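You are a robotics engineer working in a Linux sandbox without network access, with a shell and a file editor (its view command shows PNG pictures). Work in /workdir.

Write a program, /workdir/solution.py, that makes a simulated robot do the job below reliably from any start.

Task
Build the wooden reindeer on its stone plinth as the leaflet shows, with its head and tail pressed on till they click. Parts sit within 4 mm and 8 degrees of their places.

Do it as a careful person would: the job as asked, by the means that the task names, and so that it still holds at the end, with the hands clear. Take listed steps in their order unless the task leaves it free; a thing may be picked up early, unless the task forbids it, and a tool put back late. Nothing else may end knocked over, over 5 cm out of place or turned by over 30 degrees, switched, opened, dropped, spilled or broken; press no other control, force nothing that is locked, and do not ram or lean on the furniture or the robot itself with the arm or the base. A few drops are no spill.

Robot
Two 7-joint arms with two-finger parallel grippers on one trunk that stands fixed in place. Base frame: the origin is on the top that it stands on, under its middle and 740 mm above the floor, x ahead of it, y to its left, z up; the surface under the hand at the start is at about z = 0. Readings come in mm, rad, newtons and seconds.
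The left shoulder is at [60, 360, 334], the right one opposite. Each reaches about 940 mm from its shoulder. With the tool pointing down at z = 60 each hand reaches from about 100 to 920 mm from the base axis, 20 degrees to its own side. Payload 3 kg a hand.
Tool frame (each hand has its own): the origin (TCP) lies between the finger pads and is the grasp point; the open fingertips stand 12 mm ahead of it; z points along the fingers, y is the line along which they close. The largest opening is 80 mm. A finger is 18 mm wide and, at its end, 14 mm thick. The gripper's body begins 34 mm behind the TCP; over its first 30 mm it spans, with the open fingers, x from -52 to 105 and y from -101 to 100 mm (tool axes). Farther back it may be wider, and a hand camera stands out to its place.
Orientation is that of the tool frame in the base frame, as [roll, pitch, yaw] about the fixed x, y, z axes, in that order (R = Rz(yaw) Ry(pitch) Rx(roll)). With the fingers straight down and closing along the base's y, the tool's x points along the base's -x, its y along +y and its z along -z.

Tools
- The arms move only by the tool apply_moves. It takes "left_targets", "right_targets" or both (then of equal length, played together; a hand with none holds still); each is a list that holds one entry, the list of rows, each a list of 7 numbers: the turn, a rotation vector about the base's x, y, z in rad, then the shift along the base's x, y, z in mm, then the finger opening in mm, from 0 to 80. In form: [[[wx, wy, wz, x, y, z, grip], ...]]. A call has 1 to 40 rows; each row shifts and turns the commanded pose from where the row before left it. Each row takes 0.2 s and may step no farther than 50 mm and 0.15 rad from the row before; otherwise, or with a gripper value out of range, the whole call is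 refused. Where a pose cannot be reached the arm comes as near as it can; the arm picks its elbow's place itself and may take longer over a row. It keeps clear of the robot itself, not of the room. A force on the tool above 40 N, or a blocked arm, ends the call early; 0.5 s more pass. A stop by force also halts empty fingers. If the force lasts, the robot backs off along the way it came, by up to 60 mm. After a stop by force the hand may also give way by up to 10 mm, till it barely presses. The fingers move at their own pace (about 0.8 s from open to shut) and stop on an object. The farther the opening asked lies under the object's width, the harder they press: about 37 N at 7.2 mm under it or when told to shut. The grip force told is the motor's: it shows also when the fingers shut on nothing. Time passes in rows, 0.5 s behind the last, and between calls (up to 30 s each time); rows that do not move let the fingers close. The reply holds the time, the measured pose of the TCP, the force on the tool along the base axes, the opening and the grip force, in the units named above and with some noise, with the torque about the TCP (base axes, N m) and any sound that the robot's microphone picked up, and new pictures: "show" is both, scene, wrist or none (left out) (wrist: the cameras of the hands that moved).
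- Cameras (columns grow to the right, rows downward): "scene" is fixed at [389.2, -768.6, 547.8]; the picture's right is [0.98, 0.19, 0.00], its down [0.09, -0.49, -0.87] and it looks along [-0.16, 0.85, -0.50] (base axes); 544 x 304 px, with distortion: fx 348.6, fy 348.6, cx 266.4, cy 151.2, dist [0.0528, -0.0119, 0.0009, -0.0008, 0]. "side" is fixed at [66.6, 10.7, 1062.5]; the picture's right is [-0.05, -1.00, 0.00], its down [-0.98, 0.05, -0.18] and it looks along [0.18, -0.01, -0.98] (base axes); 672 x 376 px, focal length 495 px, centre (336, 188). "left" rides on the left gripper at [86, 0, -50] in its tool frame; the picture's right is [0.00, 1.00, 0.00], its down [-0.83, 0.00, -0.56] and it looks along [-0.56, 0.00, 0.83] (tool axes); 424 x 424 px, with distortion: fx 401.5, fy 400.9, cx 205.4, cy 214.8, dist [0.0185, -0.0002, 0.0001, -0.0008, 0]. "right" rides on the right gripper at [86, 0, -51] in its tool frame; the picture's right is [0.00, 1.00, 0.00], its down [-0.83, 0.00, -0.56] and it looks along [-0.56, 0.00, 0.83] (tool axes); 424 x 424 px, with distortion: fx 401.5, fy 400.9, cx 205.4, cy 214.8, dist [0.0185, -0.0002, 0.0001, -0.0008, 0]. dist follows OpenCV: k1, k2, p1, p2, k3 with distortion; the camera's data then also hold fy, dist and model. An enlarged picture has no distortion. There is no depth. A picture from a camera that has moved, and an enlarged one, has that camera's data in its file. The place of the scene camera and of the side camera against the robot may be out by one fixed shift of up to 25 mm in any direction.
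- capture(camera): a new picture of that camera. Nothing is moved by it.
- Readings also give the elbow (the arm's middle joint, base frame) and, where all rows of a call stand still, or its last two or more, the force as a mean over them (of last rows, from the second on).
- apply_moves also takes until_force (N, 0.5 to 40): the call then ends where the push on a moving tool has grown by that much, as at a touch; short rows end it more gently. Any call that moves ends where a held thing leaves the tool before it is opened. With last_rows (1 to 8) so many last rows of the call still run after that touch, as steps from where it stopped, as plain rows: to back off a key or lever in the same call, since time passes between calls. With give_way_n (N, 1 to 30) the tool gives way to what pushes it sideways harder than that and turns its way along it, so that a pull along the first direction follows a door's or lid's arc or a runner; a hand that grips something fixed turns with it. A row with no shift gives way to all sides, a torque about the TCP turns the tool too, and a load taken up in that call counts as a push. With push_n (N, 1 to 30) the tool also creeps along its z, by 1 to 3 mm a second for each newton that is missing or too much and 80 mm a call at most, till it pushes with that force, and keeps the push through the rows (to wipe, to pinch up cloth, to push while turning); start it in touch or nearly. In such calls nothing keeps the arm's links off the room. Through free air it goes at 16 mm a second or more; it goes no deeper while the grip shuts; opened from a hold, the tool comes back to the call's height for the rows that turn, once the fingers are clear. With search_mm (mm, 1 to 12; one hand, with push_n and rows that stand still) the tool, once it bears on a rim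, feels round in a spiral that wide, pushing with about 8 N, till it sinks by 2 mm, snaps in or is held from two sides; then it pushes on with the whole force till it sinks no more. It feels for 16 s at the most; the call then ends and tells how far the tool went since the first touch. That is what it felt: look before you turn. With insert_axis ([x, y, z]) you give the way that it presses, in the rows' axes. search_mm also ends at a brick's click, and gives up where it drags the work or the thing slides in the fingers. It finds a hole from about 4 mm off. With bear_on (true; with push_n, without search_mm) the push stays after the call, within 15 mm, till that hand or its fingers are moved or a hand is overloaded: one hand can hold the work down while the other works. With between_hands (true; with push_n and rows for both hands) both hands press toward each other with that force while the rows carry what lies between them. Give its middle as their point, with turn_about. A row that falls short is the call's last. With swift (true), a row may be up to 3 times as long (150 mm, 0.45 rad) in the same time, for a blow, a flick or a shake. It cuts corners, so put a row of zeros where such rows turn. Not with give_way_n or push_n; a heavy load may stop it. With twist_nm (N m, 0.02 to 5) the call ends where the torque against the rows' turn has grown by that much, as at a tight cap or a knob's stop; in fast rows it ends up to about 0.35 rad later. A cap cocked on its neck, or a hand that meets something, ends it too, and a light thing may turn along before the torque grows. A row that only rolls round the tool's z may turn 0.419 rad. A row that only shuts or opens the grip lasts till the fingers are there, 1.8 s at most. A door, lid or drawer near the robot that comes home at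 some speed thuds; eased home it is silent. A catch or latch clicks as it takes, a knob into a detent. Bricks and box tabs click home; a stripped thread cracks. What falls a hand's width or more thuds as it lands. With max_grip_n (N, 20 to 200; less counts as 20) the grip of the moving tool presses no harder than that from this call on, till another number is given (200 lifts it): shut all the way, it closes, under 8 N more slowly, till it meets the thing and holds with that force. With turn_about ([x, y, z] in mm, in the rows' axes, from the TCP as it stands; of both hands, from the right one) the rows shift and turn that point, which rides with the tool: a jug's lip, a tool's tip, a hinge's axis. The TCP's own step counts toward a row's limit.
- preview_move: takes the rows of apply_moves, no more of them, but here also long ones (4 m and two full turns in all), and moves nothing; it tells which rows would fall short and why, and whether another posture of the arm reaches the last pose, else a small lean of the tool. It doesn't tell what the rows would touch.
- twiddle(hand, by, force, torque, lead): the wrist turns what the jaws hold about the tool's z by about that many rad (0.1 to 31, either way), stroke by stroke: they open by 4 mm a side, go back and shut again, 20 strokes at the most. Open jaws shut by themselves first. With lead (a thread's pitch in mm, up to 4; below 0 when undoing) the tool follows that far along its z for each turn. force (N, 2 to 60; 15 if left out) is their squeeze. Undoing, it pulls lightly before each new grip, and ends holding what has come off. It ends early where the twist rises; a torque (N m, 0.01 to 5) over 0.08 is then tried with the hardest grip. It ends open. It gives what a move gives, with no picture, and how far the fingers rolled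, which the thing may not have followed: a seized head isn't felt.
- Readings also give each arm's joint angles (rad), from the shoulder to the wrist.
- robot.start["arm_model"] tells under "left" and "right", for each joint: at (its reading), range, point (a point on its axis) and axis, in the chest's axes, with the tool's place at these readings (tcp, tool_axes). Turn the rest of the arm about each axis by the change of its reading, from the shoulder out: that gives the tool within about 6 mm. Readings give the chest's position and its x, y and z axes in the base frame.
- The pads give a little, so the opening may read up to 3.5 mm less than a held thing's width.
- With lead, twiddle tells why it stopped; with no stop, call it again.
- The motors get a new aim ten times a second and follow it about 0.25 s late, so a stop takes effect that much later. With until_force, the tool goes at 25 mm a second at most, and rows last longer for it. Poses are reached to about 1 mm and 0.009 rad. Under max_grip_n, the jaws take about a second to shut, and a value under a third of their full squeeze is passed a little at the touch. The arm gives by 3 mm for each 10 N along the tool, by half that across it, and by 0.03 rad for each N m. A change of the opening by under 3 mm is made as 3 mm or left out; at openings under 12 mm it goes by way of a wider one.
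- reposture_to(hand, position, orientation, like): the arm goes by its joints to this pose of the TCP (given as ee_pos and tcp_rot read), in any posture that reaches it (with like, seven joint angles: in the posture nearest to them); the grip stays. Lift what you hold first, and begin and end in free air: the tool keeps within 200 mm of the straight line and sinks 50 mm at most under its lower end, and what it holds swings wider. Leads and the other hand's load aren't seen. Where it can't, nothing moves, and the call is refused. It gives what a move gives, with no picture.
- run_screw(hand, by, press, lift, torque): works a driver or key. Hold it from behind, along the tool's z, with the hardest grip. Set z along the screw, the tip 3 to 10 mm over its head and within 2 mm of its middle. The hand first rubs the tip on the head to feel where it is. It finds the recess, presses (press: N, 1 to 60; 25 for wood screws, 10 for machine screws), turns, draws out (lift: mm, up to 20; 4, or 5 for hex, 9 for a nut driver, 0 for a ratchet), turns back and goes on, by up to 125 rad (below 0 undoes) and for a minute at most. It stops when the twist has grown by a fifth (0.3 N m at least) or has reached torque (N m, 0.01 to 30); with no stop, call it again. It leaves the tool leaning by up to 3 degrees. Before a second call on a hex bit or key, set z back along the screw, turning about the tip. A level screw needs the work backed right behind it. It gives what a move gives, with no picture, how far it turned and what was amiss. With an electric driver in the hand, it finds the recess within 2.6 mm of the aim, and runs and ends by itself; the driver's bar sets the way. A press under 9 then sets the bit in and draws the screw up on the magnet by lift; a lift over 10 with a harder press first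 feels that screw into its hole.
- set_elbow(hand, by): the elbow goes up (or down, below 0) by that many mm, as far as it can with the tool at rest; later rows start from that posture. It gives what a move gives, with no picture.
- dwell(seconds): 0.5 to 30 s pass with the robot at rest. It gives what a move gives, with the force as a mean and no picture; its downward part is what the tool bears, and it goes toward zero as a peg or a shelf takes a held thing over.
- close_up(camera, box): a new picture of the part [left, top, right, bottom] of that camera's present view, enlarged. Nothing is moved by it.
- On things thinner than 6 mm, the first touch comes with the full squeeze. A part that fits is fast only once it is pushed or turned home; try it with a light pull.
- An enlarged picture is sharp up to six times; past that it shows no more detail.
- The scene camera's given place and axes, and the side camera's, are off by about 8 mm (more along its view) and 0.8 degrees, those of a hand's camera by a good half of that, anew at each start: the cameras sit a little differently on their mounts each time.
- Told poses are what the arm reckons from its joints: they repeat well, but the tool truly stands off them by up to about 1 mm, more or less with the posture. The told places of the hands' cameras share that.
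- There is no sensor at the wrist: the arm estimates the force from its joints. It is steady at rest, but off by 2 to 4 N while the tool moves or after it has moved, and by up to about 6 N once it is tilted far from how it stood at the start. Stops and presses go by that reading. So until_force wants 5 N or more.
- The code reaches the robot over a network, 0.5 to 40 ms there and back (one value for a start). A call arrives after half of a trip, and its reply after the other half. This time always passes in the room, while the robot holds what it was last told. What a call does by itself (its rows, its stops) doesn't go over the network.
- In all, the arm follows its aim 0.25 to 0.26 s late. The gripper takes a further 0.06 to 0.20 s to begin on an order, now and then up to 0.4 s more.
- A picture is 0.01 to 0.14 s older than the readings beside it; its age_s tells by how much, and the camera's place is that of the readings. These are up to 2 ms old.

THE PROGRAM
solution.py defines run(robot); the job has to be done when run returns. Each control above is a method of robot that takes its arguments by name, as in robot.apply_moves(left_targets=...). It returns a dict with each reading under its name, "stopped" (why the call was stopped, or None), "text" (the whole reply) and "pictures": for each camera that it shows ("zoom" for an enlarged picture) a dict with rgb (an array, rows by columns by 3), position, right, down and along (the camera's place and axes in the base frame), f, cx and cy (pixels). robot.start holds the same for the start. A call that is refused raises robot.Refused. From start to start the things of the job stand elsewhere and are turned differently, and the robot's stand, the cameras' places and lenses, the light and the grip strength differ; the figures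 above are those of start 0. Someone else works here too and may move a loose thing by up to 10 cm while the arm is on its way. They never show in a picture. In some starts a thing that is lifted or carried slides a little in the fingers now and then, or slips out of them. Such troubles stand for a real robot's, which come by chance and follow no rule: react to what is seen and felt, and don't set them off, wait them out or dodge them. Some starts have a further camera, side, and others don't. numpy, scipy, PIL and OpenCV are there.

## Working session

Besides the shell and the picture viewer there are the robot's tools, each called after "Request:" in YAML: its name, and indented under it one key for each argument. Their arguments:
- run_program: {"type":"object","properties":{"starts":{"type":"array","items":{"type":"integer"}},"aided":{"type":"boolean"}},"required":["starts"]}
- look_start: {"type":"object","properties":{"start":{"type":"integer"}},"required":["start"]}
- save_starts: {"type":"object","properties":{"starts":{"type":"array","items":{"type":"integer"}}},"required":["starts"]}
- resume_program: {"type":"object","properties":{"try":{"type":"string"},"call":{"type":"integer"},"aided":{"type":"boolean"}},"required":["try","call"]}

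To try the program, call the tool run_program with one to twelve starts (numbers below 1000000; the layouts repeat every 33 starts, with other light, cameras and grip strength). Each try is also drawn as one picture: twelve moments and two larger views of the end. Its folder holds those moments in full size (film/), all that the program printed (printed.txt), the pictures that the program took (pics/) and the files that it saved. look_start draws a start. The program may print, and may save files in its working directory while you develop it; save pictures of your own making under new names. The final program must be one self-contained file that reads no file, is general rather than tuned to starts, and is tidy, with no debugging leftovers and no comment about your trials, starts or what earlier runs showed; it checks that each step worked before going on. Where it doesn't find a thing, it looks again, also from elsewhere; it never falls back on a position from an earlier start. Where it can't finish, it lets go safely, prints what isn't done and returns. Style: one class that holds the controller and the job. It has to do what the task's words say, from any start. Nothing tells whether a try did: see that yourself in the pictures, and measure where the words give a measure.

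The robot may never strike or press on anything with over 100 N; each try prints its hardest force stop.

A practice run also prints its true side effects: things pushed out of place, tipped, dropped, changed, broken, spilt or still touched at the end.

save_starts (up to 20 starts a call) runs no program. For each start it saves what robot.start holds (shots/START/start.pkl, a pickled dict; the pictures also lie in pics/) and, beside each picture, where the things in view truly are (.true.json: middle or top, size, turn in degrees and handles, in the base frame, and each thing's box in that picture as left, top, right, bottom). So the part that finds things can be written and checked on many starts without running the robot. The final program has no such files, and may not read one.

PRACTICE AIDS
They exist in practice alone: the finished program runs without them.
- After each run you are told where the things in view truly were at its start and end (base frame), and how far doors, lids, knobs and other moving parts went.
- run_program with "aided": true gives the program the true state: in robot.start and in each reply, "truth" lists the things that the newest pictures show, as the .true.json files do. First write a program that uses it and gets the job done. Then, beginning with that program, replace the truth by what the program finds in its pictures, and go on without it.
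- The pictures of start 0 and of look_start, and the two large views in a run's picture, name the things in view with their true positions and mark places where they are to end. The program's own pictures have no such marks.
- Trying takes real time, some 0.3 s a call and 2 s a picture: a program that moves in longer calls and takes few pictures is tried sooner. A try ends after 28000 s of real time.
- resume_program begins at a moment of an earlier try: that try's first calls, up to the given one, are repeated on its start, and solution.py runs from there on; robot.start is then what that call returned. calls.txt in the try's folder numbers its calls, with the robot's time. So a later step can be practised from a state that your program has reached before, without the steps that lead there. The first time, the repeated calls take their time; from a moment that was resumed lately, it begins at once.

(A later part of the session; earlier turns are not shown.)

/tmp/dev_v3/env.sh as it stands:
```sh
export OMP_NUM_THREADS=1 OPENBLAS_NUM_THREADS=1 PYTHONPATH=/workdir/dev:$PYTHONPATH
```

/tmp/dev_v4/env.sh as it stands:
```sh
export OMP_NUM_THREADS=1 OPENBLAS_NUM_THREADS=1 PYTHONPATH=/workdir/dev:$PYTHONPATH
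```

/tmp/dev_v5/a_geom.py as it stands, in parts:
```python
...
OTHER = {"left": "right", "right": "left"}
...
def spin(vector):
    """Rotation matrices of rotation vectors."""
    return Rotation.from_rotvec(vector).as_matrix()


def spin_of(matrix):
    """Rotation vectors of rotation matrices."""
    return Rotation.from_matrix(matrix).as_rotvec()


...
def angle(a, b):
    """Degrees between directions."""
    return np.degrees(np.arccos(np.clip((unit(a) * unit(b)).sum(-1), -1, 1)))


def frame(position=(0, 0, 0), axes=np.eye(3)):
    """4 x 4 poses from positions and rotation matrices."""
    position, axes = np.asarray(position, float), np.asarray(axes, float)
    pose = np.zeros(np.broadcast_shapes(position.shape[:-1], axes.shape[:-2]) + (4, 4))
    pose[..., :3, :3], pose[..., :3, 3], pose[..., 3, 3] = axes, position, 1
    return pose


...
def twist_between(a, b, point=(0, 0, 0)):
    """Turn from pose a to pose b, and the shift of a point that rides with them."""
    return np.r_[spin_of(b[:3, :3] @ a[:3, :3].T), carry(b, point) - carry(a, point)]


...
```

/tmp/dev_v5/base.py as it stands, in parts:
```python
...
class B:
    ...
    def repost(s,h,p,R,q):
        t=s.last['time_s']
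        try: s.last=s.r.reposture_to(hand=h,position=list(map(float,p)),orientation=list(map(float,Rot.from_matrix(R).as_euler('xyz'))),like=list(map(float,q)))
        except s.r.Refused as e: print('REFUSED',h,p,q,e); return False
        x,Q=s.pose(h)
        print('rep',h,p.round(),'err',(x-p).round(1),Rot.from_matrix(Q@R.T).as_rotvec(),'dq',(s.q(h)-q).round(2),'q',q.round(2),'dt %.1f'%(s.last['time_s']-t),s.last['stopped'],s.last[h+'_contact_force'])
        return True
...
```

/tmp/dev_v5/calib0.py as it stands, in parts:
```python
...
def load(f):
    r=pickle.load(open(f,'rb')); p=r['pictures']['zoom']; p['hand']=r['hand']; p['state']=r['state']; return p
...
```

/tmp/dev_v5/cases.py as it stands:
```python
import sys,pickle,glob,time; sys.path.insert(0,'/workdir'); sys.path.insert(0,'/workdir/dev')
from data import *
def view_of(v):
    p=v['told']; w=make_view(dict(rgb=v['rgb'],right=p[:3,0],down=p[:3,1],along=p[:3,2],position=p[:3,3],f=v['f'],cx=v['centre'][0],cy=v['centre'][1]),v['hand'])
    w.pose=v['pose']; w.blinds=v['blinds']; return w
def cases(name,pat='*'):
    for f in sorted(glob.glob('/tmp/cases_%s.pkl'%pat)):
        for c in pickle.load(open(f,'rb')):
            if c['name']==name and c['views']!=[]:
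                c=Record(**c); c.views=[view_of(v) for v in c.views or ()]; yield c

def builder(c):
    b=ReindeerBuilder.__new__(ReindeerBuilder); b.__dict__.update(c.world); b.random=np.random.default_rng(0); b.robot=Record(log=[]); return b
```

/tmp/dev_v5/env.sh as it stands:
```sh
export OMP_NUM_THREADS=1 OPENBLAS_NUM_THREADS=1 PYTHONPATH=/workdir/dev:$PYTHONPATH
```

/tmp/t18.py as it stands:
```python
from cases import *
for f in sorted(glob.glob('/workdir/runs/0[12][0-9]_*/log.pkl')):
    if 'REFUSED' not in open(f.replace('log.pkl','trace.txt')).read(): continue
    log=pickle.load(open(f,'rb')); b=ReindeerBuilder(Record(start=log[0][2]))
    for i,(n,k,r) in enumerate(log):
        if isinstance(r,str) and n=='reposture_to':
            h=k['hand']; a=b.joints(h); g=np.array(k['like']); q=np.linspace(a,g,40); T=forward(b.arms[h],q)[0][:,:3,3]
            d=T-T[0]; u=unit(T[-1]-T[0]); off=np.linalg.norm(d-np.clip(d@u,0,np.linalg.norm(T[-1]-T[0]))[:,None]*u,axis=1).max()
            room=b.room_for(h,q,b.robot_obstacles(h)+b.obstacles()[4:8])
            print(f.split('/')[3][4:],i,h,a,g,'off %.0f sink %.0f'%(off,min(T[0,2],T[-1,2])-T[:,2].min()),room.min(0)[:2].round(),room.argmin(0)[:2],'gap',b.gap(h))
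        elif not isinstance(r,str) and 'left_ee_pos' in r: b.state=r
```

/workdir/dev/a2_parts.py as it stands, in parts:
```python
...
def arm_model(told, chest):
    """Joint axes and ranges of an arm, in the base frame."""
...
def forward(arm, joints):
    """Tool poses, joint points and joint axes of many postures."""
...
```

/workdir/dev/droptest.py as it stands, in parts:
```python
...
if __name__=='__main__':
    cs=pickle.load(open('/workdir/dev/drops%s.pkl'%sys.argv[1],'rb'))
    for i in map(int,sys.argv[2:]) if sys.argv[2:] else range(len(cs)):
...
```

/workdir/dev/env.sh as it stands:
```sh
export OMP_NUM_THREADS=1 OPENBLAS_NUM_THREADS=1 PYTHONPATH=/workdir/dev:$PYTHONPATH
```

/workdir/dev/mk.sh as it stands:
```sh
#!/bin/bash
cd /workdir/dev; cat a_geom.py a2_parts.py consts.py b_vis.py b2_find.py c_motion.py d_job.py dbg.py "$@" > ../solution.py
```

```bash
cd /workdir; . dev/env.sh; python /tmp/t18.py 2>&1 | tail -50; grep -h REFUSED runs/0[12][0-9]_*/trace.txt | sort | uniq -c
```

```text
start69 66 right [ 0.98 -0.39  0.2   2.5  -0.76  1.03 -1.23] [ 1.27  0.06 -0.18  2.77 -1.81  0.93 -3.49] off 22 sink 0 [40. 40.] [0 0] gap 42.7
start101 322 right [-0.55  0.18  0.81  2.12  0.39  1.3  -2.77] [-0.94  0.53  1.13  2.19  0.54  1.29 -3.52] off 10 sink 7 [15. 40.] [39  0] gap 49.9
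start114 541 right [ 0.05 -0.47 -0.13  2.4   0.67  1.91  0.78] [ 0.31 -1.06 -0.13  2.13  0.21  1.99  0.61] off 17 sink 0 [30. 40.] [11  0] gap 13.9
start135 66 right [ 0.46 -0.23  0.22  2.41 -1.03  1.13 -1.88] [ 0.85  0.07  0.24  2.77 -1.82  0.96 -3.49] off 29 sink 0 [40. 40.] [0 0] gap 42.8
start147 64 right [ 0.49 -0.28  0.25  2.18 -0.93  1.2  -1.5 ] [ 0.8   0.11  0.31  2.71 -1.61  1.04 -3.52] off 43 sink 0 [40. 40.] [0 0] gap 42.9
start190 394 right [ 0.2   0.23  0.74  1.95 -1.5   0.8  -1.68] [-0.65 -0.41  1.21  2.49 -2.56 -0.08 -3.23] off 39 sink 0 [40. 40.] [0 0] gap 34.0
start203 553 left [-0.22 -0.39 -0.17  2.48  0.35  1.49 -1.05] [ 0.12 -1.1   0.1   2.26  0.37  1.42  0.02] off 55 sink 0 [35. 35.] [ 9 39] gap 14.0
start211 160 left [ 1.16  0.67 -1.51  2.63  0.89  1.03  1.39] [ 0.8  -0.06 -0.73  2.52  0.54  1.23  0.66] off 58 sink 25 [40. 40.] [0 0] gap 42.0
start211 163 left [ 1.43  0.78 -1.97  2.53  0.68  1.38  1.45] [ 1.16  0.08 -1.44  2.51  0.55  1.34  1.05] off 36 sink 9 [40. 40.] [0 0] gap 42.0
start215 430 right [-1.48  0.03  0.67  2.65 -2.46 -0.38 -1.77] [-1.05  0.04  0.61  2.55 -1.25  0.27 -1.98] off 7 sink 0 [40. 40.] [0 0] gap 15.3
start215 432 right [-1.46 -0.1   0.66  2.63 -2.47 -0.52 -1.72] [-1.06 -0.1   0.29  2.45 -1.53 -0.1  -1.36] off 25 sink 0 [40. 40.] [0 0] gap 15.3
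start215 433 right [-1.46 -0.1   0.66  2.63 -2.47 -0.52 -1.72] [-1.81  0.12  1.07  2.65 -1.62  0.16 -1.15] off 23 sink 0 [40. 40.] [0 0] gap 15.3
start215 463 right [ 0.67  0.46 -1.33  2.38 -2.27 -0.34 -2.14] [ 0.48  0.05 -0.77  2.45 -1.12  0.33 -1.31] off 29 sink 1 [40. 40.] [0 0] gap 15.3
start215 465 right [ 0.84  0.52 -1.53  2.35 -2.29 -0.48 -2.11] [ 0.47  0.31 -0.75  2.44 -1.31 -0.16 -1.11] off 21 sink 3 [40. 40.] [0 0] gap 15.3
start215 467 right [ 0.43 -0.07 -1.17  2.07 -1.78 -0.28 -2.19] [-0.34 -0.13 -0.17  2.26 -1.3   0.17 -2.41] off 13 sink 0 [40. 40.] [0 0] gap 15.3
start215 496 right [ 0.01  0.28 -0.2   2.72  2.36 -0.35 -0.47] [ 0.08 -0.31 -0.01  2.45  1.56  0.37 -0.27] off 99 sink 0 [40. 40.] [0 0] gap 15.3
start215 499 right [-0.15 -0.07 -0.19  2.29  2.39 -0.26 -0.55] [-0.12  0.14 -0.06  2.35  1.55  0.04 -1.13] off 19 sink 0 [40. 40.] [0 0] gap 15.3
start215 500 right [-0.15 -0.07 -0.19  2.29  2.39 -0.26 -0.55] [ 0.62  0.25 -0.96  2.46  1.43  0.3   0.64] off 24 sink 0 [40. 40.] [0 0] gap 15.3
start215 501 right [-0.15 -0.07 -0.19  2.29  2.39 -0.26 -0.55] [-0.47  0.07  0.04  2.24  1.33  0.19 -1.42] off 22 sink 0 [40. 40.] [0 0] gap 15.3
start215 502 right [-0.15 -0.07 -0.19  2.29  2.39 -0.26 -0.55] [-1.07 -0.41  0.7   2.61  1.78  0.37 -0.53] off 35 sink 0 [40. 40.] [0 0] gap 15.3
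start215 503 right [-0.15 -0.07 -0.19  2.29  2.39 -0.26 -0.55] [ 0.03 -0.32 -0.53  2.48  1.31  0.22 -0.19] off 18 sink 0 [40. 40.] [0 0] gap 15.3
start215 504 right [-0.15 -0.07 -0.19  2.29  2.39 -0.26 -0.55] [-0.21 -0.04 -0.25  2.56  1.47  0.11  0.17] off 22 sink 0 [40. 40.] [0 0] gap 15.3
start215 505 right [-0.15 -0.07 -0.19  2.29  2.39 -0.26 -0.55] [ 0.67  0.44 -0.89  2.38  1.1   0.18  0.56] off 26 sink 0 [40. 40.] [0 0] gap 15.3
start215 507 right [ 0.   -0.11 -0.4   2.19  2.66 -0.36 -0.88] [-0.01  0.12 -0.19  2.29  1.69 -0.01 -1.3 ] off 23 sink 0 [40. 40.] [0 0] gap 15.3
start215 508 right [ 0.   -0.11 -0.4   2.19  2.66 -0.36 -0.88] [-0.34 -0.12 -0.03  2.25  1.57 -0.15 -1.4 ] off 24 sink 0 [40. 40.] [0 0] gap 15.3
start215 509 right [ 0.   -0.11 -0.4   2.19  2.66 -0.36 -0.88] [ 0.59  0.1  -0.72  2.31  1.94  0.07  0.26] off 20 sink 0 [40. 40.] [0 0] gap 15.3
     26      REFUSED reposture_to it found no way there; nothing moved
```

```bash
cd /workdir; ls runs | tail -12; grep -n -B6 -A8 REFUSED runs/020_*215/trace.txt | cut -c1-260 | head -150
```

```text
019_start200
019_start201
019_start203
019_start216
019_start228
019_start229
020_start202
020_start207
020_start211
020_start215
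020_start222
020_start230
103-409 seen_on_seat: seen agree [0.71] n 4 off [ 4.4 -0.4  0.2 -1.1 -2.6  1. ] 
104-409 fit_part: DONE antler mid [318.5 -56.2 222.9] rel [-2.   8.5 32. ] yaw -0.2 tilt 0.0 t=692
105- (24s)
106-415 inspect: True right tail mid [ 321.6 -487.9    8.5] [ 329.1 -485.1    8.9] yaw -15.5 tilt 93.1 agree [0.79] 
107-415 best_plan: right cost 6.5 w 17 hold [-7.5  0.  13.5] slant 18 75 goal [411.2 -51.  132.3] yaw 121.7 tilt 0.1 q [-1.65  0.59  0.67  2.66 -2.54  0.06 -2.04] [ 0.07  0.42  0.24  2.3   1.18  1.36 -2.69] (8s)
108-428 pick: True gap 15.3 force [-0.8  0.2 -0.7] shift [ 0.96 -3.41  0.4 ] agree [0.80] 
109:     REFUSED reposture_to it found no way there; nothing moved
110-430 travel: FAILED right [ 0.02  0.03  0.26  2.35  1.19  1.56 -2.41] 
111-430 carry_over: FAILED 
112-430 fit_part: tail FALSE (11s)
113:     REFUSED reposture_to it found no way there; nothing moved
114-432 travel: FAILED right [-0.26  0.11 -0.18  2.75 -0.43  0.48 -0.56] 
115:     REFUSED reposture_to it found no way there; nothing moved
116-433 travel: FAILED right [-1.87  0.3   1.16  2.79 -1.68  0.35 -1.22] 
117-439 lower: False [36.6  8.   5. ] F [-0.8 -0.6  1.8] gap 15.3 off [ -93.7   -1.3  -48.3 -171.5 -490.9  -88.9] 
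118-440 lower: True [25.   6.   1.2] F [-0.9 -0.3  1.4] gap 15.3 off [ -93.8   -1.4  -48.2 -171.4 -490.9 -111.2] 
119-442 lay_down: laid at [ 250. -525.    9.] 
120-442 put_away: PUT AWAY 
121-448 inspect: True right tail mid [ 249.5 -523.8    8.5] [ 245.4 -530.7    8.8] yaw -58.4 tilt 92.4 agree [0.86] 
122-448 best_plan: right cost 6.7 w 17 hold [ 7.5  0.  13.5] slant 17 75 goal [411.2 -51.  132.3] yaw -58.3 tilt 0.1 q [ 0.27  0.55 -0.83  2.66 -2.45 -0.14 -2.21] [0.1  0.42 0.21 2.3  1.18 1.37 0.44] (8s)
123-461 pick: True gap 15.3 force [-0.4  0.   0.4] shift [ 3.53 -1.    0.42] agree [0.67] 
124:     REFUSED reposture_to it found no way there; nothing moved
125-463 travel: FAILED right [0.06 0.03 0.23 2.35 1.19 1.56 0.73] 
126-463 carry_over: FAILED 
127-463 fit_part: tail FALSE (11s)
128:     REFUSED reposture_to it found no way there; nothing moved
129-465 travel: FAILED right [ 0.    0.35 -0.    2.53  0.05  0.   -0.05] 
130:     REFUSED reposture_to it found no way there; nothing moved
131-467 travel: FAILED right [-1.62  0.27  1.09  2.7  -0.86  0.64 -3.41] 
132-469 lower: False [36.3  8.   5. ] F [-0.3  0.5  1.7] gap 15.3 off [ -93.7   -1.3  -48.2 -171.1 -490.5  -87.4] 
133-470 lower: True [25.   6.   1.2] F [-0.4  0.7  1. ] gap 15.3 off [ -93.8   -1.3  -48.1 -170.6 -490.9 -111.6] 
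134-472 lay_down: laid at [ 251. -525.    9.] 
135-472 put_away: PUT AWAY 
136-479 inspect: True right tail mid [ 249.4 -524.6    8.5] [ 245.5 -531.5    8.9] yaw -75.8 tilt 93.4 agree [0.85] 
137-479 best_plan: right cost 6.3 w 17 hold [ 7.5  0.  13.5] slant 18 75 goal [411.2 -51.  132.3] yaw -88.3 tilt 0.1 q [ 0.27  0.54 -0.39  2.68  2.35 -0.13 -0.35] [0.15 0.25 0.21 2.59 1.78 1.18 0.3 ] (8s)
138-495 pick: True gap 15.3 force [ 0.2 -0.3  1.4] shift [ 3.06 -0.93  0.24] agree [0.64] 
139:     REFUSED reposture_to it found no way there; nothing moved
140-496 travel: FAILED right [ 0.13 -0.25  0.23  2.67  1.68  1.2   0.75] 
141-496 carry_over: FAILED 
142-496 fit_part: tail FALSE (10s)
143:     REFUSED reposture_to it found no way there; nothing moved
144-499 travel: FAILED right [-0.02  0.35  0.02  2.39  0.71  0.34 -1.72] 
145:     REFUSED reposture_to it found no way there; nothing moved
146-500 travel: FAILED right [ 1.04  0.5  -1.23  2.73  0.62  0.53  1.84] 
147:     REFUSED reposture_to it found no way there; nothing moved
148-501 travel: FAILED right [-1.02  0.6   0.75  2.13 -0.78  0.91 -3.39] 
149:     REFUSED reposture_to it found no way there; nothing moved
150-502 travel: FAILED right [-2.   -0.76  1.59  2.92  1.18  1.   -0.51] 
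151:     REFUSED reposture_to it found no way there; nothing moved
152-503 travel: FAILED right [ 0.55 -0.75 -1.6   2.92 -1.14  0.97  0.61] 
153:     REFUSED reposture_to it found no way there; nothing moved
154-504 travel: FAILED right [-0.29  0.06 -0.18  2.81  0.83  0.37  0.84] 
155:     REFUSED reposture_to it found no way there; nothing moved
156-505 travel: FAILED right [ 1.24  1.09 -1.21  2.4  -0.08  0.45  1.84] 
157-505 put_away: PUT AWAY (3s)
158:     REFUSED reposture_to it found no way there; nothing moved
159-507 travel: FAILED right [-0.02  0.35  0.02  2.39  0.71  0.34 -1.72] 
160:     REFUSED reposture_to it found no way there; nothing moved
161-508 travel: FAILED right [-1.62  0.27  1.09  2.7  -0.86  0.64 -3.41] 
162:     REFUSED reposture_to it found no way there; nothing moved
163-509 travel: FAILED right [ 1.07  0.54 -1.29  2.75  1.19  0.56  1.84] 
164-513 lower: False [37.6  8.   5. ] F [-1.2  0.2  0.9] gap 15.3 off [ -54.9   30.6  -55.8  -55.8 -482.1  -95.5] 
165-514 lower: True [25.   6.   1.2] F [-0.8  1.   1.6] gap 15.3 off [ -54.9   30.7  -55.8  -55.3 -481.2 -119. ] 
166-516 lay_down: laid at [ 371. -524.   11.] 
167-516 put_away: PUT AWAY 
168-521 inspect: True right tail mid [ 374.  -518.7    8.5] [ 367.3 -523.     8.8] yaw 163.0 tilt 92.5 agree [0.83] 
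169-521 best_plan: right cost 3.7 w 17 hold [ 7.6  0.  14.9] slant 48 45 goal [411.2 -51.  132.3] yaw -28.3 tilt 0.1 q [-0.04  0.51 -0.17  2.4  -0.57  0.97 -0.27] [ 0.29  0.33  0.2   2.19  0.62  1.19 -2.55] (8s)
170-533 pick: True gap 15.3 force [ 0.1 -0.3  0.8] shift [-1.02  0.26  0.72] agree [0.79] 
```

```bash
cd /workdir; . dev/env.sh; cat dev/cases.py; cat > /tmp/t19.py <<'E'
from cases import *
rows=[]
for f in sorted(glob.glob('/workdir/runs/0[12][0-9]_*/log.pkl')):
    log=pickle.load(open(f,'rb')); st=log[0][2]
    for i,(n,k,r) in enumerate(log):
        if n=='reposture_to':
            h=k['hand']; a=np.array(st[h+'_joint angles']); g=np.array(k['like'])
            got=np.full(7,np.nan) if isinstance(r,str) else np.array(r[h+'_joint angles'])
            rows.append(dict(run=f.split('/')[3],i=i,h=h,a=a,g=g,got=got,ok=not isinstance(r,str),p0=np.array(st[h+'_ee_pos']),p1=np.array(k['position']),other=np.array(st[OTHER[h]+'_joint angles']),model=log[0][2]['arm_model'],chest=(log[0][2]['chest position'],log[0][2]['chest axes'])))
        if not isinstance(r,str) and 'left_ee_pos' in r: st=r
pickle.dump(rows,open('/tmp/repost.pkl','wb'))
print(len(rows))
E
python /tmp/t19.py; cat > /tmp/t20.py <<'E'
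import pickle,numpy as np
np.set_printoptions(suppress=True,precision=2,linewidth=220)
rows=pickle.load(open('/tmp/repost.pkl','rb'))
print('start j6<0.05')
for r in rows:
    if r['a'][5]<0.05 and r['ok']: print(r['run'],r['i'],r['h'][0],r['a'],r['g'],r['p0'],r['p1'],np.abs(r['got']-r['g']).max().round(2))
print('goal j6<0.2')
for r in rows:
    if r['g'][5]<0.2 and r['a'][5]>=0.05: print(r['ok'],r['run'],r['i'],r['h'][0],r['a'],r['g'],np.abs(r['got']-r['g']).max().round(2))
E
python /tmp/t20.py | head -120
```

```text
import sys,pickle,glob,time; sys.path.insert(0,'/workdir'); sys.path.insert(0,'/workdir/dev')
from data import *
def view_of(v):
    p=v['told']; w=make_view(dict(rgb=v['rgb'],right=p[:3,0],down=p[:3,1],along=p[:3,2],position=p[:3,3],f=v['f'],cx=v['centre'][0],cy=v['centre'][1]),v['hand'])
    w.pose=v['pose']; w.blinds=v['blinds']; return w
def cases(name,pat='*'):
    for f in sorted(glob.glob('/tmp/cases_%s.pkl'%pat)):
        for c in pickle.load(open(f,'rb')):
            if c['name']==name and c['views']!=[]:
                c=Record(**c); c.views=[view_of(v) for v in c.views or ()]; yield c

def builder(c):
    b=ReindeerBuilder.__new__(ReindeerBuilder); b.__dict__.update(c.world); b.random=np.random.default_rng(0); b.robot=Record(log=[]); return b
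6443
start j6<0.05
013_start69 141 l [ 1.31  0.2  -0.05  2.75  0.67 -0.29  0.47] [ 0.8   0.02  0.09  2.66  0.43  0.49 -0.15] [283.7 -32.6 118.5] [318.55  30.03 133.87] 0.02
015_start101 307 l [0.52 0.72 0.88 2.27 0.39 0.01 0.99] [0.51 0.45 0.57 2.04 0.22 0.53 0.52] [ 139.7 -227.6   89. ] [ 349.83 -204.15  178.45] 0.01
016_start135 578 l [ 0.17 -0.32  1.07  2.83  0.84 -0.11  0.33] [ 0.23 -0.45  0.99  2.83  0.83  0.02  0.34] [313.3  -9.4 238.6] [313.91  -5.75 264.42] 0.02
016_start135 579 l [ 0.22 -0.46  1.01  2.83  0.85  0.02  0.33] [ 0.15 -0.64  0.83  2.66  0.72  0.39  0.31] [313.2  -5.7 264.9] [357.28 -12.42 366.11] 0.01
016_start150 271 l [ 0.28  0.55  0.84  2.13 -2.09 -0.17 -1.88] [ 0.32  1.11  0.88  1.93 -2.43  0.13 -1.87] [ 189.2 -201.6  200.3] [ 172.82 -238.15   48.59] 0.02
017_start152 223 r [ 0.2   0.06 -0.14  2.71  2.35 -0.35 -0.54] [ 0.43  0.19 -0.37  2.83  2.45 -0.26 -0.56] [ 342.4 -453.6  125.4] [ 256.09 -451.86   77.78] 0.06
017_start152 232 r [ 0.23  0.12 -0.22  2.84  2.42 -0.33 -0.6 ] [ 0.35 -0.05 -0.17  2.77  2.14 -0.36 -0.84] [ 252.6 -462.6   93.8] [ 368.18 -434.22  153.66] 0.05
017_start152 238 r [ 0.37 -0.19 -0.18  2.73  2.38 -0.49 -1.12] [ 0.05 -0.15 -0.25  2.69  1.33  0.29 -0.83] [ 356.2 -422.6  196.2] [ 499.85 -465.85  206.58] 0.03
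017_start154 343 r [ 1.1   0.69 -0.53  2.11 -0.64 -0.    1.39] [ 0.46 -0.23 -0.02  2.12 -0.1   0.97  0.43] [573.4   4.3  60.8] [ 555.49 -139.4   445.35] 0.01
017_start158 105 r [ 0.13  0.12 -0.05  2.69 -0.12 -0.21 -2.1 ] [-0.01  0.04  0.06  2.49 -0.17 -0.12 -1.91] [ 559.8 -308.4  167.7] [ 643.99 -310.02  281.63] 0.07
017_start158 106 r [-0.01  0.04  0.07  2.49 -0.1  -0.11 -1.98] [ 0.25  0.31  0.22  2.22 -1.13  0.75 -2.3 ] [ 644.5 -309.9  282.2] [ 585.7  -162.03  149.87] 0.01
018_start179 291 l [ 0.8   0.65  0.62  2.22  0.35 -0.01 -1.14] [ 0.76  0.44  0.5   2.17  0.41  0.27 -1.27] [ 152.6 -241.9   75.8] [ 252.78 -230.31  148.68] 0.01
018_start190 666 l [ 0.26 -0.3   0.67  2.81 -0.16 -0.06  1.02] [ 0.13 -0.45  0.33  2.46 -0.08  0.67  0.51] [348.7 -13.3 261.3] [504.49 148.12 410.59] 0.02
019_start216 30 l [ 0.55  0.07  0.23  2.64  0.44 -0.09 -1.86] [ 0.52  0.13  0.19  2.67  0.57 -0.33 -2.16] [455.   34.8 187.2] [494.99  91.01 186.54] 0.02
019_start216 32 l [ 0.51  0.13  0.2   2.67  0.57 -0.32 -2.16] [ 0.68  0.3   0.31  2.21 -0.05  0.43 -2.78] [495.2  91.3 186.3] [ 382.06 -142.23  174.94] 0.01
020_start215 420 r [-1.49  0.07  0.76  2.64 -2.47 -0.38 -1.71] [-1.73  0.4   0.75  2.72 -2.51 -0.08 -2.02] [ 352.7 -478.7  141.4] [ 302.9  -494.85   58.46] 0.06
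020_start215 429 r [-1.66  0.32  0.74  2.71 -2.47 -0.14 -1.96] [-1.59  0.04  0.78  2.65 -2.47 -0.38 -1.77] [ 316.5 -493.4   76.2] [ 342.46 -505.09  146.4 ] 0.11
020_start215 434 r [-1.46 -0.1   0.66  2.63 -2.47 -0.52 -1.72] [-0.74  0.02 -0.03  2.57 -2.28 -0.42 -0.94] [ 342.1 -504.8  186.2] [ 395.55 -514.27  177.91] 0.07
020_start215 435 r [-0.81  0.02  0.03  2.57 -2.28 -0.42 -0.93] [-0.02  0.14 -0.73  2.52 -2.09 -0.32 -0.15] [ 395.7 -514.4  177.3] [ 427.1  -545.73  153.07] 0.02
020_start215 436 r [-0.03  0.14 -0.72  2.52 -2.08 -0.32 -0.18] [ 0.7   0.26 -1.42  2.47 -1.91 -0.22  0.63] [ 427.1 -545.7  152.6] [ 467.23 -598.19  187.11] 0.08
020_start215 437 r [ 0.71  0.27 -1.45  2.48 -1.84 -0.23  0.55] [ 0.78  0.48 -1.5   2.74 -2.52 -0.34  0.84] [ 466.5 -598.6  186.8] [ 239.88 -539.67  102.92] 0.03
020_start215 438 r [ 0.79  0.49 -1.51  2.74 -2.49 -0.35  0.81] [ 0.64  0.49 -1.27  2.71 -2.45 -0.33  0.83] [ 239.6 -539.7  102.7] [ 252.76 -519.22   76.03] 0.06
020_start215 443 r [ 0.6   0.52 -1.2   2.73 -2.3  -0.3   0.73] [ 0.39 -0.01 -0.92  2.3  -1.79  0.18  0.66] [ 258.  -508.7   59.6] [ 585.35 -610.97  304.68] 0.02
020_start215 453 r [ 0.64  0.33 -1.04  2.61 -2.38 -0.35 -2.17] [ 0.6   0.52 -1.11  2.67 -2.54 -0.29 -2.08] [ 352.8 -436.9   87.3] [ 259.17 -507.17   58.71] 0.06
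020_start215 462 r [ 0.69  0.54 -1.24  2.68 -2.55 -0.33 -2.11] [ 0.69  0.48 -1.36  2.39 -2.21 -0.36 -2.2 ] [ 256.6 -519.3   76.6] [ 439.19 -580.52  153.27] 0.06
020_start215 466 r [ 0.84  0.52 -1.53  2.35 -2.29 -0.48 -2.11] [ 0.4  -0.07 -1.13  2.08 -1.75 -0.28 -2.23] [ 439.4 -580.4  193.4] [ 591.45 -657.95  452.73] 0.04
020_start215 468 r [ 0.43 -0.07 -1.17  2.07 -1.78 -0.28 -2.19] [ 0.64  0.5  -1.28  2.72 -2.43 -0.33 -2.33] [ 592.1 -658.   452. ] [ 252.76 -519.22   76.03] 0.03
020_start215 473 r [ 0.57  0.5  -1.16  2.71 -2.4  -0.29 -2.31] [ 0.43  0.04 -1.23  2.52 -1.93 -0.05 -2.12] [ 259.2 -509.2   59.3] [ 441.89 -630.81  190.34] 0.01
020_start215 474 r [ 0.44  0.05 -1.24  2.52 -1.94 -0.06 -2.1 ] [ 0.34 -0.19 -0.64  2.71 -1.25  0.54 -1.15] [ 442.1 -631.2  190.4] [ 466.33 -494.87  190.17] 0.03
020_start215 484 r [ 0.25  0.29 -0.42  2.7   2.44 -0.33 -0.57] [ 0.16  0.36 -0.29  2.7   2.42 -0.3  -0.46] [ 266.4 -522.6   82.6] [ 259.29 -507.     58.36] 0.04
020_start215 498 r [-0.09  0.14 -0.14  2.71  2.47 -0.47 -0.66] [-0.21 -0.07 -0.14  2.3   2.39 -0.25 -0.55] [ 255.  -520.3  115.9] [ 492.92 -616.21  294.  ] 0.06
020_start215 510 r [ 0.   -0.11 -0.4   2.19  2.66 -0.36 -0.88] [-0.66 -0.33  0.3   2.39  2.32  0.07 -0.28] [ 492.9 -616.2  334.2] [ 526.84 -592.09  409.34] 0.02
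020_start222 124 l [ 2.05 -0.53 -2.34  2.56 -2.43 -0.41  1.04] [ 2.24 -0.73 -2.4   2.56 -2.37 -0.42  0.96] [372.7 264.2 116.8] [332.92 188.62  99.99] 0.03
020_start222 138 l [ 2.25 -0.72 -2.42  2.56 -2.34 -0.42  0.93] [ 1.78 -0.44 -1.77  2.34 -2.05 -0.37  0.78] [333.3 188.6  99.6] [537.8  197.73 301.58] 0.02
020_start222 139 l [ 1.78 -0.42 -1.78  2.34 -2.02 -0.38  0.77] [ 1.32 -0.15 -1.13  2.11 -1.76 -0.31  0.63] [538.1 197.7 301.6] [604.47 124.73 470.43] 0.06
020_start222 140 l [ 1.35 -0.16 -1.15  2.1  -1.81 -0.3   0.69] [ 1.17 -0.49 -1.38  2.42 -1.17  0.2   0.16] [604.6 125.2 470.3] [618.96 424.17 339.83] 0.05
020_start230 458 r [ 0.9  -1.02 -0.6   2.86  2.15 -0.23 -2.13] [ 1.4  -0.96 -0.73  2.88  2.72 -0.35 -2.93] [ 406.9 -297.5  335.1] [ 259.23 -155.13  273.27] 0.15
020_start230 473 r [ 1.43 -0.99 -0.7   2.89  2.6  -0.36 -2.78] [ 0.9  -1.15 -0.69  2.84  2.66 -0.38 -3.41] [ 259.4 -155.1  273.4] [ 350.33 -281.45  335.15] 0.15
020_start230 474 r [ 0.94 -1.19 -0.68  2.85  2.54 -0.4  -3.26] [ 0.56 -0.6  -0.33  2.59  1.73  0.46 -3.11] [ 350.6 -281.6  334.7] [ 525.62 -230.29  455.76] 0.04
goal j6<0.2
True 013_start69 123 l [ 1.13  0.03 -0.13  2.83  0.79  0.22 -0.89] [ 1.33  0.2  -0.07  2.75  0.65 -0.28  0.49] 0.02
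True 015_start101 298 l [0.38 0.34 0.67 1.94 0.13 0.38 0.62] [ 0.45  0.79  0.88  2.31  0.3  -0.03  0.98] 0.05
True 015_start117 63 r [ 0.46 -0.03  0.24  2.18 -0.52  0.8   0.46] [ 1.03  0.54  0.37  2.26 -1.07  0.19  0.95] 0.03
True 015_start117 107 r [ 0.14  0.17 -0.03  2.38 -0.02  0.47  0.18] [ 0.12  0.42 -0.04  2.37 -0.09  0.09  0.18] 0.03
True 016_start134 250 l [ 0.52  0.04  0.42  2.12 -0.53  0.9  -0.51] [ 0.74  0.65  0.48  2.21 -1.19 -0.03 -0.6 ] 0.04
True 016_start135 534 r [-0.18  0.21  0.52  2.46  0.17  0.22 -0.64] [-0.1   0.49  0.37  2.41  0.06  0.   -0.64] 0.01
True 016_start135 558 l [ 0.24 -0.6   0.82  2.75  0.75  0.27  0.3 ] [ 0.14 -0.46  1.09  2.77  0.85  0.06  0.35] 0.03
True 016_start135 559 l [ 0.15 -0.46  1.07  2.77  0.83  0.06  0.37] [ 0.17 -0.32  1.07  2.83  0.84 -0.11  0.32] 0.01
True 016_start150 56 r [ 0.45 -0.03  0.25  2.18 -0.54  0.8   0.47] [ 1.02  0.54  0.38  2.26 -1.09  0.19  0.96] 0.04
True 016_start150 270 l [ 0.22 -0.02  0.34  2.11 -1.05  0.61 -0.94] [ 0.28  0.55  0.84  2.12 -2.08 -0.18 -1.88] 0.01
True 016_start150 280 l [ 0.41  1.04  0.85  1.89 -2.25  0.09 -1.94] [ 0.33  0.81  0.81  1.72 -2.3   0.08 -1.9 ] 0.01
True 017_start152 222 r [ 0.29 -0.11 -0.19  2.46  1.53  0.25 -0.39] [ 0.41  0.06 -0.37  2.7   2.42 -0.34 -0.62] 0.23
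True 017_start152 356 r [ 0.3  -0.31  0.41  2.83  0.24  0.59 -0.84] [ 0.47  0.12  0.13  2.89 -0.09  0.13 -0.66] 0.03
True 017_start152 446 l [ 0.33 -0.42  0.83  2.81  0.54  0.39  0.38] [ 0.3  -0.54  0.9   2.79  0.6   0.16  0.56] 0.0
True 017_start154 68 r [ 0.53 -0.04  0.23  2.28 -0.12  0.45 -0.02] [ 0.72  0.2   0.2   2.51 -0.13  0.17  0.05] 0.01
True 017_start154 341 r [ 0.94  0.35 -0.35  2.14 -0.64  0.28  1.22] [ 1.09  0.69 -0.53  2.1  -0.69 -0.    1.43] 0.05
True 017_start158 102 r [ 0.09  0.48  0.1   2.2  -0.1   0.46 -2.09] [ 0.08  0.17  0.04  2.52 -0.03  0.1  -2.17] 0.03
True 017_start158 103 r [ 0.05  0.17  0.07  2.52 -0.03  0.1  -2.18] [ 0.1   0.12 -0.    2.7  -0.02 -0.21 -2.19] 0.1
True 017_start160 184 l [ 0.33 -0.35 -0.15  2.83  0.07  0.41 -0.36] [ 0.2   0.03  0.15  2.8   0.59  0.06 -0.72] 0.09
True 017_start160 194 l [ 0.27 -0.01  0.05  2.79  0.38  0.11 -0.55] [ 0.27 -0.03  0.04  2.8   0.37  0.12 -0.52] 0.01
True 017_start160 269 l [ 0.51 -0.04  0.16  2.19 -0.05  0.76 -0.22] [ 1.08  0.53  0.26  2.28 -0.1   0.12 -0.44] 0.02
True 018_start179 281 l [ 0.38 -0.05  0.29  2.14  0.19  0.8  -0.58] [ 0.73  0.49  0.62  2.19  0.39  0.19 -1.16] 0.01
True 018_start179 282 l [ 0.72  0.5   0.63  2.19  0.38  0.18 -1.15] [ 0.76  0.68  0.63  2.25  0.38 -0.04 -1.21] 0.03
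True 018_start179 396 l [ 0.23 -0.13  0.14  2.6  -0.74  0.35 -0.52] [ 0.19 -0.08  0.05  2.65 -1.01  0.08 -1.08] 0.01
True 018_start189 413 l [ 0.44 -0.05  0.18  2.16  0.01  0.79 -0.26] [ 0.97  0.5   0.26  2.23  0.01  0.19 -0.5 ] 0.03
False 018_start190 394 r [ 0.2   0.23  0.74  1.95 -1.5   0.8  -1.68] [-0.65 -0.41  1.21  2.49 -2.56 -0.08 -3.23] nan
True 018_start190 651 l [ 0.52 -0.2   0.23  2.58  0.24  0.43 -0.39] [ 0.26 -0.3   0.66  2.82 -0.18 -0.06  1.02] 0.01
True 019_start200 59 r [ 0.91  0.44  0.47  2.3  -0.42  0.49 -0.49] [ 0.71  0.12  0.4   2.38 -0.28  0.19 -0.91] 0.01
True 019_start200 236 l [ 0.52  0.32  0.5   2.21 -0.78  0.25 -0.51] [ 0.72  0.66  0.5   2.21 -1.19 -0.02 -0.6 ] 0.01
True 019_start216 29 l [ 0.41  0.34  0.44  2.04 -0.05  0.53 -2.37] [ 0.6   0.07  0.18  2.63  0.51 -0.08 -1.91] 0.07
True 019_start216 87 r [ 0.  -0.6  0.   2.1  0.   1.4  0. ] [ 0.46  0.36  0.31  2.48 -0.04  0.11 -1.34] 0.08
True 020_start202 75 r [-0.14  0.1  -0.1   2.52  0.3   0.34  1.53] [-0.34  0.02 -0.08  2.73 -0.13  0.15 -0.92] 0.01
True 020_start211 90 l [-1.2   0.53  1.54  2.93  2.31  0.43 -2.05] [-1.14  0.65  1.65  2.68  2.2   0.16 -1.82] 0.06
True 020_start211 247 l [ 0.88  0.36  0.45  2.18 -0.16  0.29 -1.38] [ 1.11  0.57  0.22  2.21 -0.24  0.03 -1.29] 0.09
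True 020_start215 419 r [-0.93 -0.16  0.48  2.2  -1.21  0.58 -0.67] [-1.56  0.08  0.83  2.64 -2.48 -0.37 -1.7 ] 0.07
True 020_start215 451 r [-0.04 -0.04 -0.46  2.49 -1.08  0.6  -1.41] [ 0.42 -0.01 -0.79  2.33 -1.87  0.14 -1.6 ] 0.41
True 020_start215 452 r [ 0.01 -0.01 -0.38  2.33 -1.87  0.14 -1.59] [ 0.64  0.34 -1.06  2.61 -2.36 -0.36 -2.2 ] 0.03
True 020_start215 483 r [ 0.09 -0.05 -0.09  2.29  1.52  0.48 -0.38] [ 0.29  0.3  -0.48  2.68  2.5  -0.32 -0.65] 0.08
True 020_start222 78 l [-0.   -0.11  1.29  2.73  0.44  0.26  0.73] [-0.51 -0.38  1.63  2.76  0.    0.12  1.77] 0.01
True 020_start222 122 l [ 0.97 -0.3  -1.2   2.67 -0.64  0.49  0.89] [ 1.25 -0.28 -1.57  2.62 -1.39  0.2   1.08] 0.05
True 020_start222 123 l [ 1.24 -0.24 -1.55  2.63 -1.34  0.16  1.04] [ 2.04 -0.54 -2.32  2.55 -2.47 -0.4   1.09] 0.05
True 020_start230 51 r [ 0.38  0.    0.26  2.15 -0.49  0.8   0.3 ] [ 0.82  0.6   0.46  2.21 -0.98  0.19  0.59] 0.01
True 020_start230 457 r [ 0.47 -0.23 -0.23  2.45  1.6   0.85 -1.22] [ 0.9  -1.   -0.62  2.84  2.24 -0.23 -2.25] 0.12
```

```bash
cd /workdir; . dev/env.sh; sed -i "s/other=np.array/grip=st[h+'_grip_force'],gap=st[h+'_finger_gap'],other=np.array/" /tmp/t19.py; python /tmp/t19.py; cat > /tmp/t20.py <<'E'
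from cases import *
np.set_printoptions(suppress=True,precision=2,linewidth=220)
rows=pickle.load(open('/tmp/repost.pkl','rb'))
F=[]
for r in rows:
    arm=arm_model(r['model'][r['h']],frame(r['chest'][0],np.array(r['chest'][1]).T))
    q=np.linspace(r['a'],r['g'],21); T,P,_=forward(arm,q)
    tilt=angle(T[:,:3,2],-Z); tw=twist_between(T[0],T[-1])
    sl=spin(np.linspace(0,1,21)[:,None]*tw[:3])@T[0,:3,:3]
    dev=np.degrees(np.linalg.norm(spin_of(T[:,:3,:3]@sl.transpose(0,2,1)),axis=1)).max()
    r['f']=np.array([tilt[0],tilt[-1],tilt.max(),tilt.max()-max(tilt[0],tilt[-1]),np.degrees(np.linalg.norm(tw[:3])),dev,np.linalg.norm(tw[3:]),np.abs(T[:,1,3]).max(),T[:,2,3].min(),np.abs(P[:,3,1]).max(),np.abs(P[:,3,1]).min(),P[:,3,0].min(),P[:,3,2].min()]); r['load']=r['grip']>5 and r['gap']>2
print('tilt0 tilt1 max excess rot dev shift |y|max zmin elbow|y|max min xmin zmin')
for r in rows:
    if not r['ok']: print(r['run'][4:],r['i'],r['h'][0],int(r['load']),r['f'].round())
for load in (0,1):
    A=np.array([r['f'] for r in rows if r['ok'] and r['load']==load]); print(load,len(A)); print(np.percentile(A,[0,1,50,99,100],axis=0).round())
print('ok, loaded, j6 low')
for r in rows:
    if r['ok'] and r['load'] and min(r['a'][5],r['g'][5])<0.1: print(r['run'][4:],r['i'],r['h'][0],r['f'].round(),r['a'][4:6],r['g'][4:6])
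E
python /tmp/t20.py
```

```text
6443
tilt0 tilt1 max excess rot dev shift |y|max zmin elbow|y|max min xmin zmin
start69 66 r 1 [ 41.  60.  60.   0. 168. 178. 244.  71. 130. 388. 269.  22. 645.]
start101 322 r 0 [ 36.  63.  63.   0.  48.   4.  32. 163. 228. 469. 367. 187. 590.]
start114 541 r 0 [  58.   18.   58.    0.   58.    3.  234.  307.  433.  443.  375. -161.  560.]
start135 66 r 1 [ 54.  60.  63.   3. 161.   8. 298. 172. 128. 341. 271.  58. 644.]
start147 64 r 1 [ 54.  60.  62.   2. 172. 179. 389. 116. 128. 347. 261.  42. 640.]
start190 394 r 1 [ 59.  45.  69.  10. 164.  14. 298. 125. 234. 301. 239.  29. 628.]
start203 553 l 0 [  35.   35.   35.    0.   41.    8.  389.  417.  328.  381.  355. -183.  551.]
start211 160 l 1 [ 16.  42.  42.   0.  95.   9. 281. 511.  94. 368. 209. 128. 579.]
start211 163 l 1 [ 16.  45.  45.   0.  57.   6. 162. 516. 172. 359. 174. 150. 582.]
start215 430 r 1 [ 17.  30.  31.   1.  48.   6. 186. 544. 147. 430. 405. 118. 647.]
start215 432 r 1 [ 18.  45.  45.   0.  77.   3. 249. 647. 186. 390. 387. 104. 655.]
start215 433 r 1 [ 18.  25.  26.   1.  85.   3. 130. 593. 138. 453. 387. 112. 643.]
start215 463 r 1 [ 25.  34.  37.   3. 111.   8. 170. 579. 152. 376. 324. 152. 609.]
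start215 465 r 1 [ 25.  29.  29.   0. 103.   5. 223. 580. 141. 340. 296. 223. 607.]
start215 467 r 1 [ 62.  56.  62.   0.  18.   3.  59. 658. 423. 424. 386.  92. 651.]
start215 496 r 1 [ 18.  60.  60.   0.  92.   6. 512. 521.  76. 374. 362.  42. 615.]
start215 499 r 1 [ 42.  37.  43.   1.  93.   3. 152. 616. 214. 385. 379. 117. 635.]
start215 500 r 1 [ 42.  28.  42.   0.  22.   6. 138. 623. 165. 388. 343. 117. 628.]
start215 501 r 1 [ 42.  46.  50.   4. 109.   2. 114. 664. 295. 405. 385. 117. 643.]
start215 502 r 1 [ 42.  51.  56.   4.  48.   7.  59. 617. 295. 385. 274.  67. 649.]
start215 503 r 1 [ 42.  55.  55.   1.  39.   5.  87. 660. 295. 402. 385.  31. 655.]
start215 504 r 1 [ 42.  36.  43.   1.  16.   4.  82. 646. 218. 394. 385. 117. 653.]
start215 505 r 1 [ 42.  24.  42.   0.  36.   5. 172. 621. 152. 387. 298. 117. 599.]
start215 507 r 1 [ 42.  42.  46.   4.  93.   4. 147. 622. 248. 392. 376. 102. 637.]
start215 508 r 1 [ 42.  58.  58.   0.  95.   2. 122. 678. 334. 392. 377. 102. 656.]
start215 509 r 1 [ 42.  45.  46.   2.  21.   5. 178. 616. 253. 392. 352. 102. 642.]
0 5698
[[   0.    0.    0.    0.    0.    0.    1.    2.   44.   67.   60. -263.  320.]
 [   0.    0.    3.    0.    0.    0.   28.   26.   56.  192.   99. -124.  434.]
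 [  30.   30.   37.    0.   58.    3.  202.  308.  185.  360.  319.   63.  638.]
 [ 103.  103.  105.    1.  166.   19.  596.  526.  484.  563.  485.  242.  660.]
 [ 117.  117.  128.   15.  180.  180.  797.  979.  623.  661.  615.  359.  661.]]
1 719
[[  0.   0.   0.   0.   0.   0.   6.  14.  60.  74.  60. -51. 369.]
 [  0.   0.   0.   0.   0.   0.  16.  19.  74. 113.  80. -49. 411.]
 [ 15.  15.  17.   0.  45.   2. 194. 213. 133. 307. 238. 132. 596.]
 [ 61.  75.  75.   1. 157.  14. 538. 574. 353. 421. 382. 236. 659.]
 [ 75.  90.  90.  10. 180. 174. 633. 658. 571. 521. 431. 295. 660.]]
ok, loaded, j6 low
start101 307 l [ 36.  22.  36.   0.  34.   1. 229. 231.  90. 225. 181. 212. 536.] [0.39 0.01] [0.22 0.53]
start117 107 r [  7.  15.  15.   0.   8.   0.  88. 310.  80. 343. 339. 195. 589.] [-0.02  0.47] [-0.09  0.09]
start134 259 l [ 27.  35.  35.   0.  32.   3. 342. 310.  88. 220. 176. 153. 534.] [-1.06  0.07] [-0.67  0.57]
start135 543 r [ 18.  18.  18.   0.   0.   0.  87. 189.  76. 348. 342. 211. 585.] [0.07 0.06] [0.13 0.25]
start150 280 l [ 44.  53.  53.   0.  23.   0. 226. 294.  77. 218. 184. 295. 447.] [-2.25  0.09] [-2.3   0.08]
start150 281 l [ 54.  46.  54.   0.  77.   3. 157. 296. 185. 218. 198. 235. 509.] [-2.3   0.08] [-1.52  0.73]
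start152 232 r [ 14.  21.  21.   0.  39.   1. 133. 462.  94. 351. 349. 126. 638.] [ 2.42 -0.33] [ 2.14 -0.36]
start179 291 l [ 29.  26.  29.   0.   5.   0. 124. 242.  75. 195. 152. 178. 545.] [ 0.35 -0.01] [0.41 0.27]
start200 247 l [ 27.  18.  27.   0.  45.   4. 346. 233.  88. 239. 180. 208. 529.] [-1.07  0.09] [-0.59  0.63]
start211 257 l [ 20.   7.  20.   0.  18.   3. 181. 252.  86. 212. 137. 132. 562.] [-0.28  0.09] [0.07 0.58]
start215 429 r [ 18.  18.  18.   0.   3.   0.  76. 505.  76. 521. 431. 101. 615.] [-2.47 -0.14] [-2.47 -0.38]
start215 434 r [ 18.  23.  23.   0.  55.   1.  55. 514. 178. 421. 387. 111. 648.] [-2.47 -0.52] [-2.28 -0.42]
start215 435 r [ 23.  23.  23.   0.  53.   2.  51. 546. 153. 427. 417. 124. 638.] [-2.28 -0.42] [-2.09 -0.32]
start215 436 r [ 23.  31.  31.   0.  51.   3.  75. 598. 152. 418. 363. 163. 636.] [-2.08 -0.32] [-1.91 -0.22]
start215 437 r [ 31.  17.  31.   0.  38.   1. 249. 599. 103. 361. 313. 184. 612.] [-1.84 -0.23] [-2.52 -0.34]
start215 438 r [ 17.  15.  17.   0.   3.   0.  36. 540.  76. 322. 309. 227. 601.] [-2.49 -0.35] [-2.45 -0.33]
start215 462 r [ 18.  25.  25.   0.  28.   0. 207. 581.  76. 319. 303. 235. 592.] [-2.55 -0.33] [-2.21 -0.36]
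start215 466 r [ 25.  62.  62.   0.  59.   2. 311. 658. 193. 424. 296. 101. 607.] [-2.29 -0.48] [-1.75 -0.28]
start215 468 r [ 62.  15.  62.   0.  84.   3. 525. 658.  76. 424. 321. 103. 600.] [-1.78 -0.28] [-2.43 -0.33]
start215 498 r [ 18.  42.  42.   0.  47.   1. 313. 616. 116. 385. 383. 117. 635.] [ 2.47 -0.47] [ 2.39 -0.25]
start215 510 r [ 42.  64.  64.   0.  26.   3.  86. 617. 334. 392. 322.  52. 656.] [ 2.66 -0.36] [2.32 0.07]
start215 511 r [ 64.  56.  66.   2.  14.   5.  96. 592. 333. 320. 216.  52. 625.] [2.31 0.08] [1.98 0.51]
```

```bash
cd /workdir; . dev/env.sh; ls runs/020_start215; sed -n 424,436p runs/020_start215/calls.txt | cut -c1-250; head -3 runs/020_start215/calls.txt | cut -c1-250; ls runs/014*; tail -40 runs/014*/solution.py | head -60
```

```text
calls.txt
d050_inspect_leg.jpg
d076_inspect_leg.jpg
d097_measure_leg.jpg
d104_measure_leg.jpg
d110_measure_leg.jpg
d116_seat_leg.jpg
d124_inspect_leg.jpg
d144_measure_leg.jpg
d150_measure_leg.jpg
d156_measure_leg.jpg
d163_seat_leg.jpg
d168_inspect_body.jpg
d188_measure_body.jpg
d194_measure_body.jpg
d197_measure_body.jpg
d204_seat_body.jpg
d213_inspect_collar.jpg
d237_measure_collar.jpg
d243_measure_collar.jpg
d246_measure_collar.jpg
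d257_seat_collar.jpg
d263_inspect_head.jpg
d284_measure_head.jpg
d291_measure_head.jpg
d301_measure_head.jpg
d313_seat_head.jpg
d322_inspect_antler.jpg
d341_measure_antler.jpg
d347_measure_antler.jpg
d351_measure_antler.jpg
d357_seat_antler.jpg
d364_inspect_antler.jpg
d383_measure_antler.jpg
d391_measure_antler.jpg
d394_measure_antler.jpg
d409_seat_antler.jpg
d415_inspect_tail.jpg
d448_inspect_tail.jpg
d479_inspect_tail.jpg
d521_inspect_tail.jpg
d541_measure_tail.jpg
d547_measure_tail.jpg
d551_measure_tail.jpg
d569_seat_tail.jpg
film
film.png
log.pkl
pics
printed.txt
solution.py
trace.txt
424 724.5 s apply_moves
425 725.9 s apply_moves
426 726.8 s apply_moves
427 728.5 s apply_moves
428 730.1 s apply_moves
429 732.5 s reposture_to
430 734.5 s apply_moves
431 738.7 s reposture_to
432 740.6 s reposture_to
433 744.3 s reposture_to
434 745.8 s reposture_to
435 746.9 s reposture_to
436 749.1 s apply_moves
1 1.4 s apply_moves
2 3.9 s reposture_to
3 4.8 s apply_movesls: cannot access 'runs/014*': No such file or directory
tail: cannot open 'runs/014*/solution.py' for reading: No such file or directory
```

```bash
cd /workdir; . dev/env.sh; cat > /tmp/mkprobe.py <<'E'
import pickle,numpy as np
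log=pickle.load(open('/workdir/runs/020_start215/log.pkl','rb')); s=log[0][2]
L=lambda v: {k:np.array(x).tolist() for k,x in v.items()}
src=''.join(open('/workdir/dev/'+f).read() for f in ('a_geom.py','a2_parts.py'))
src+='''
ARM=arm_model(%r,frame(%r,np.array(%r).T))
np.set_printoptions(suppress=True,precision=2,linewidth=200)
def run(robot):
    st=[robot.start]
    def q(): return np.array(st[0]['right_joint angles'])
    def go(j):
        pose=forward(ARM,j[None])[0][0]
        try: st[0]=robot.reposture_to(hand='right',position=pose[:3,3].tolist(),like=j.tolist(),orientation=Rotation.from_matrix(pose[:3,:3]).as_euler('xyz').tolist()); return True
        except robot.Refused as e: return False
    a=q(); print(a)
    g=np.array([-1.05,0.04,0.61,2.55,-1.25,0.27,-1.98])
    for f in (1,.75,.5,.25):
        r=go(a+f*(g-a)); print('frac',f,r,q())
        if r: break
    for f in (.25,.5,.75,1):
        r=go(a+f*(g-a)); print('step',f,r,q())
    print('back',go(a),q())
    for k in range(7):
        j=a.copy(); j[k]=g[k]; r=go(j); print('only',k,r,q())
        if r: print('  back',go(a))
    for k in range(7):
        j=g.copy(); j[k]=a[k]; r=go(j); print('all but',k,r,q())
        if r: print('  back',go(a))
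    print('again',go(g))
''' % (L(s['arm_model']['right']),list(map(float,s['chest position'])),np.array(s['chest axes']).tolist())
open('/workdir/solution.py','w').write(src)
E
python /tmp/mkprobe.py; python -c "import solution"
```

```text
(no output)
```

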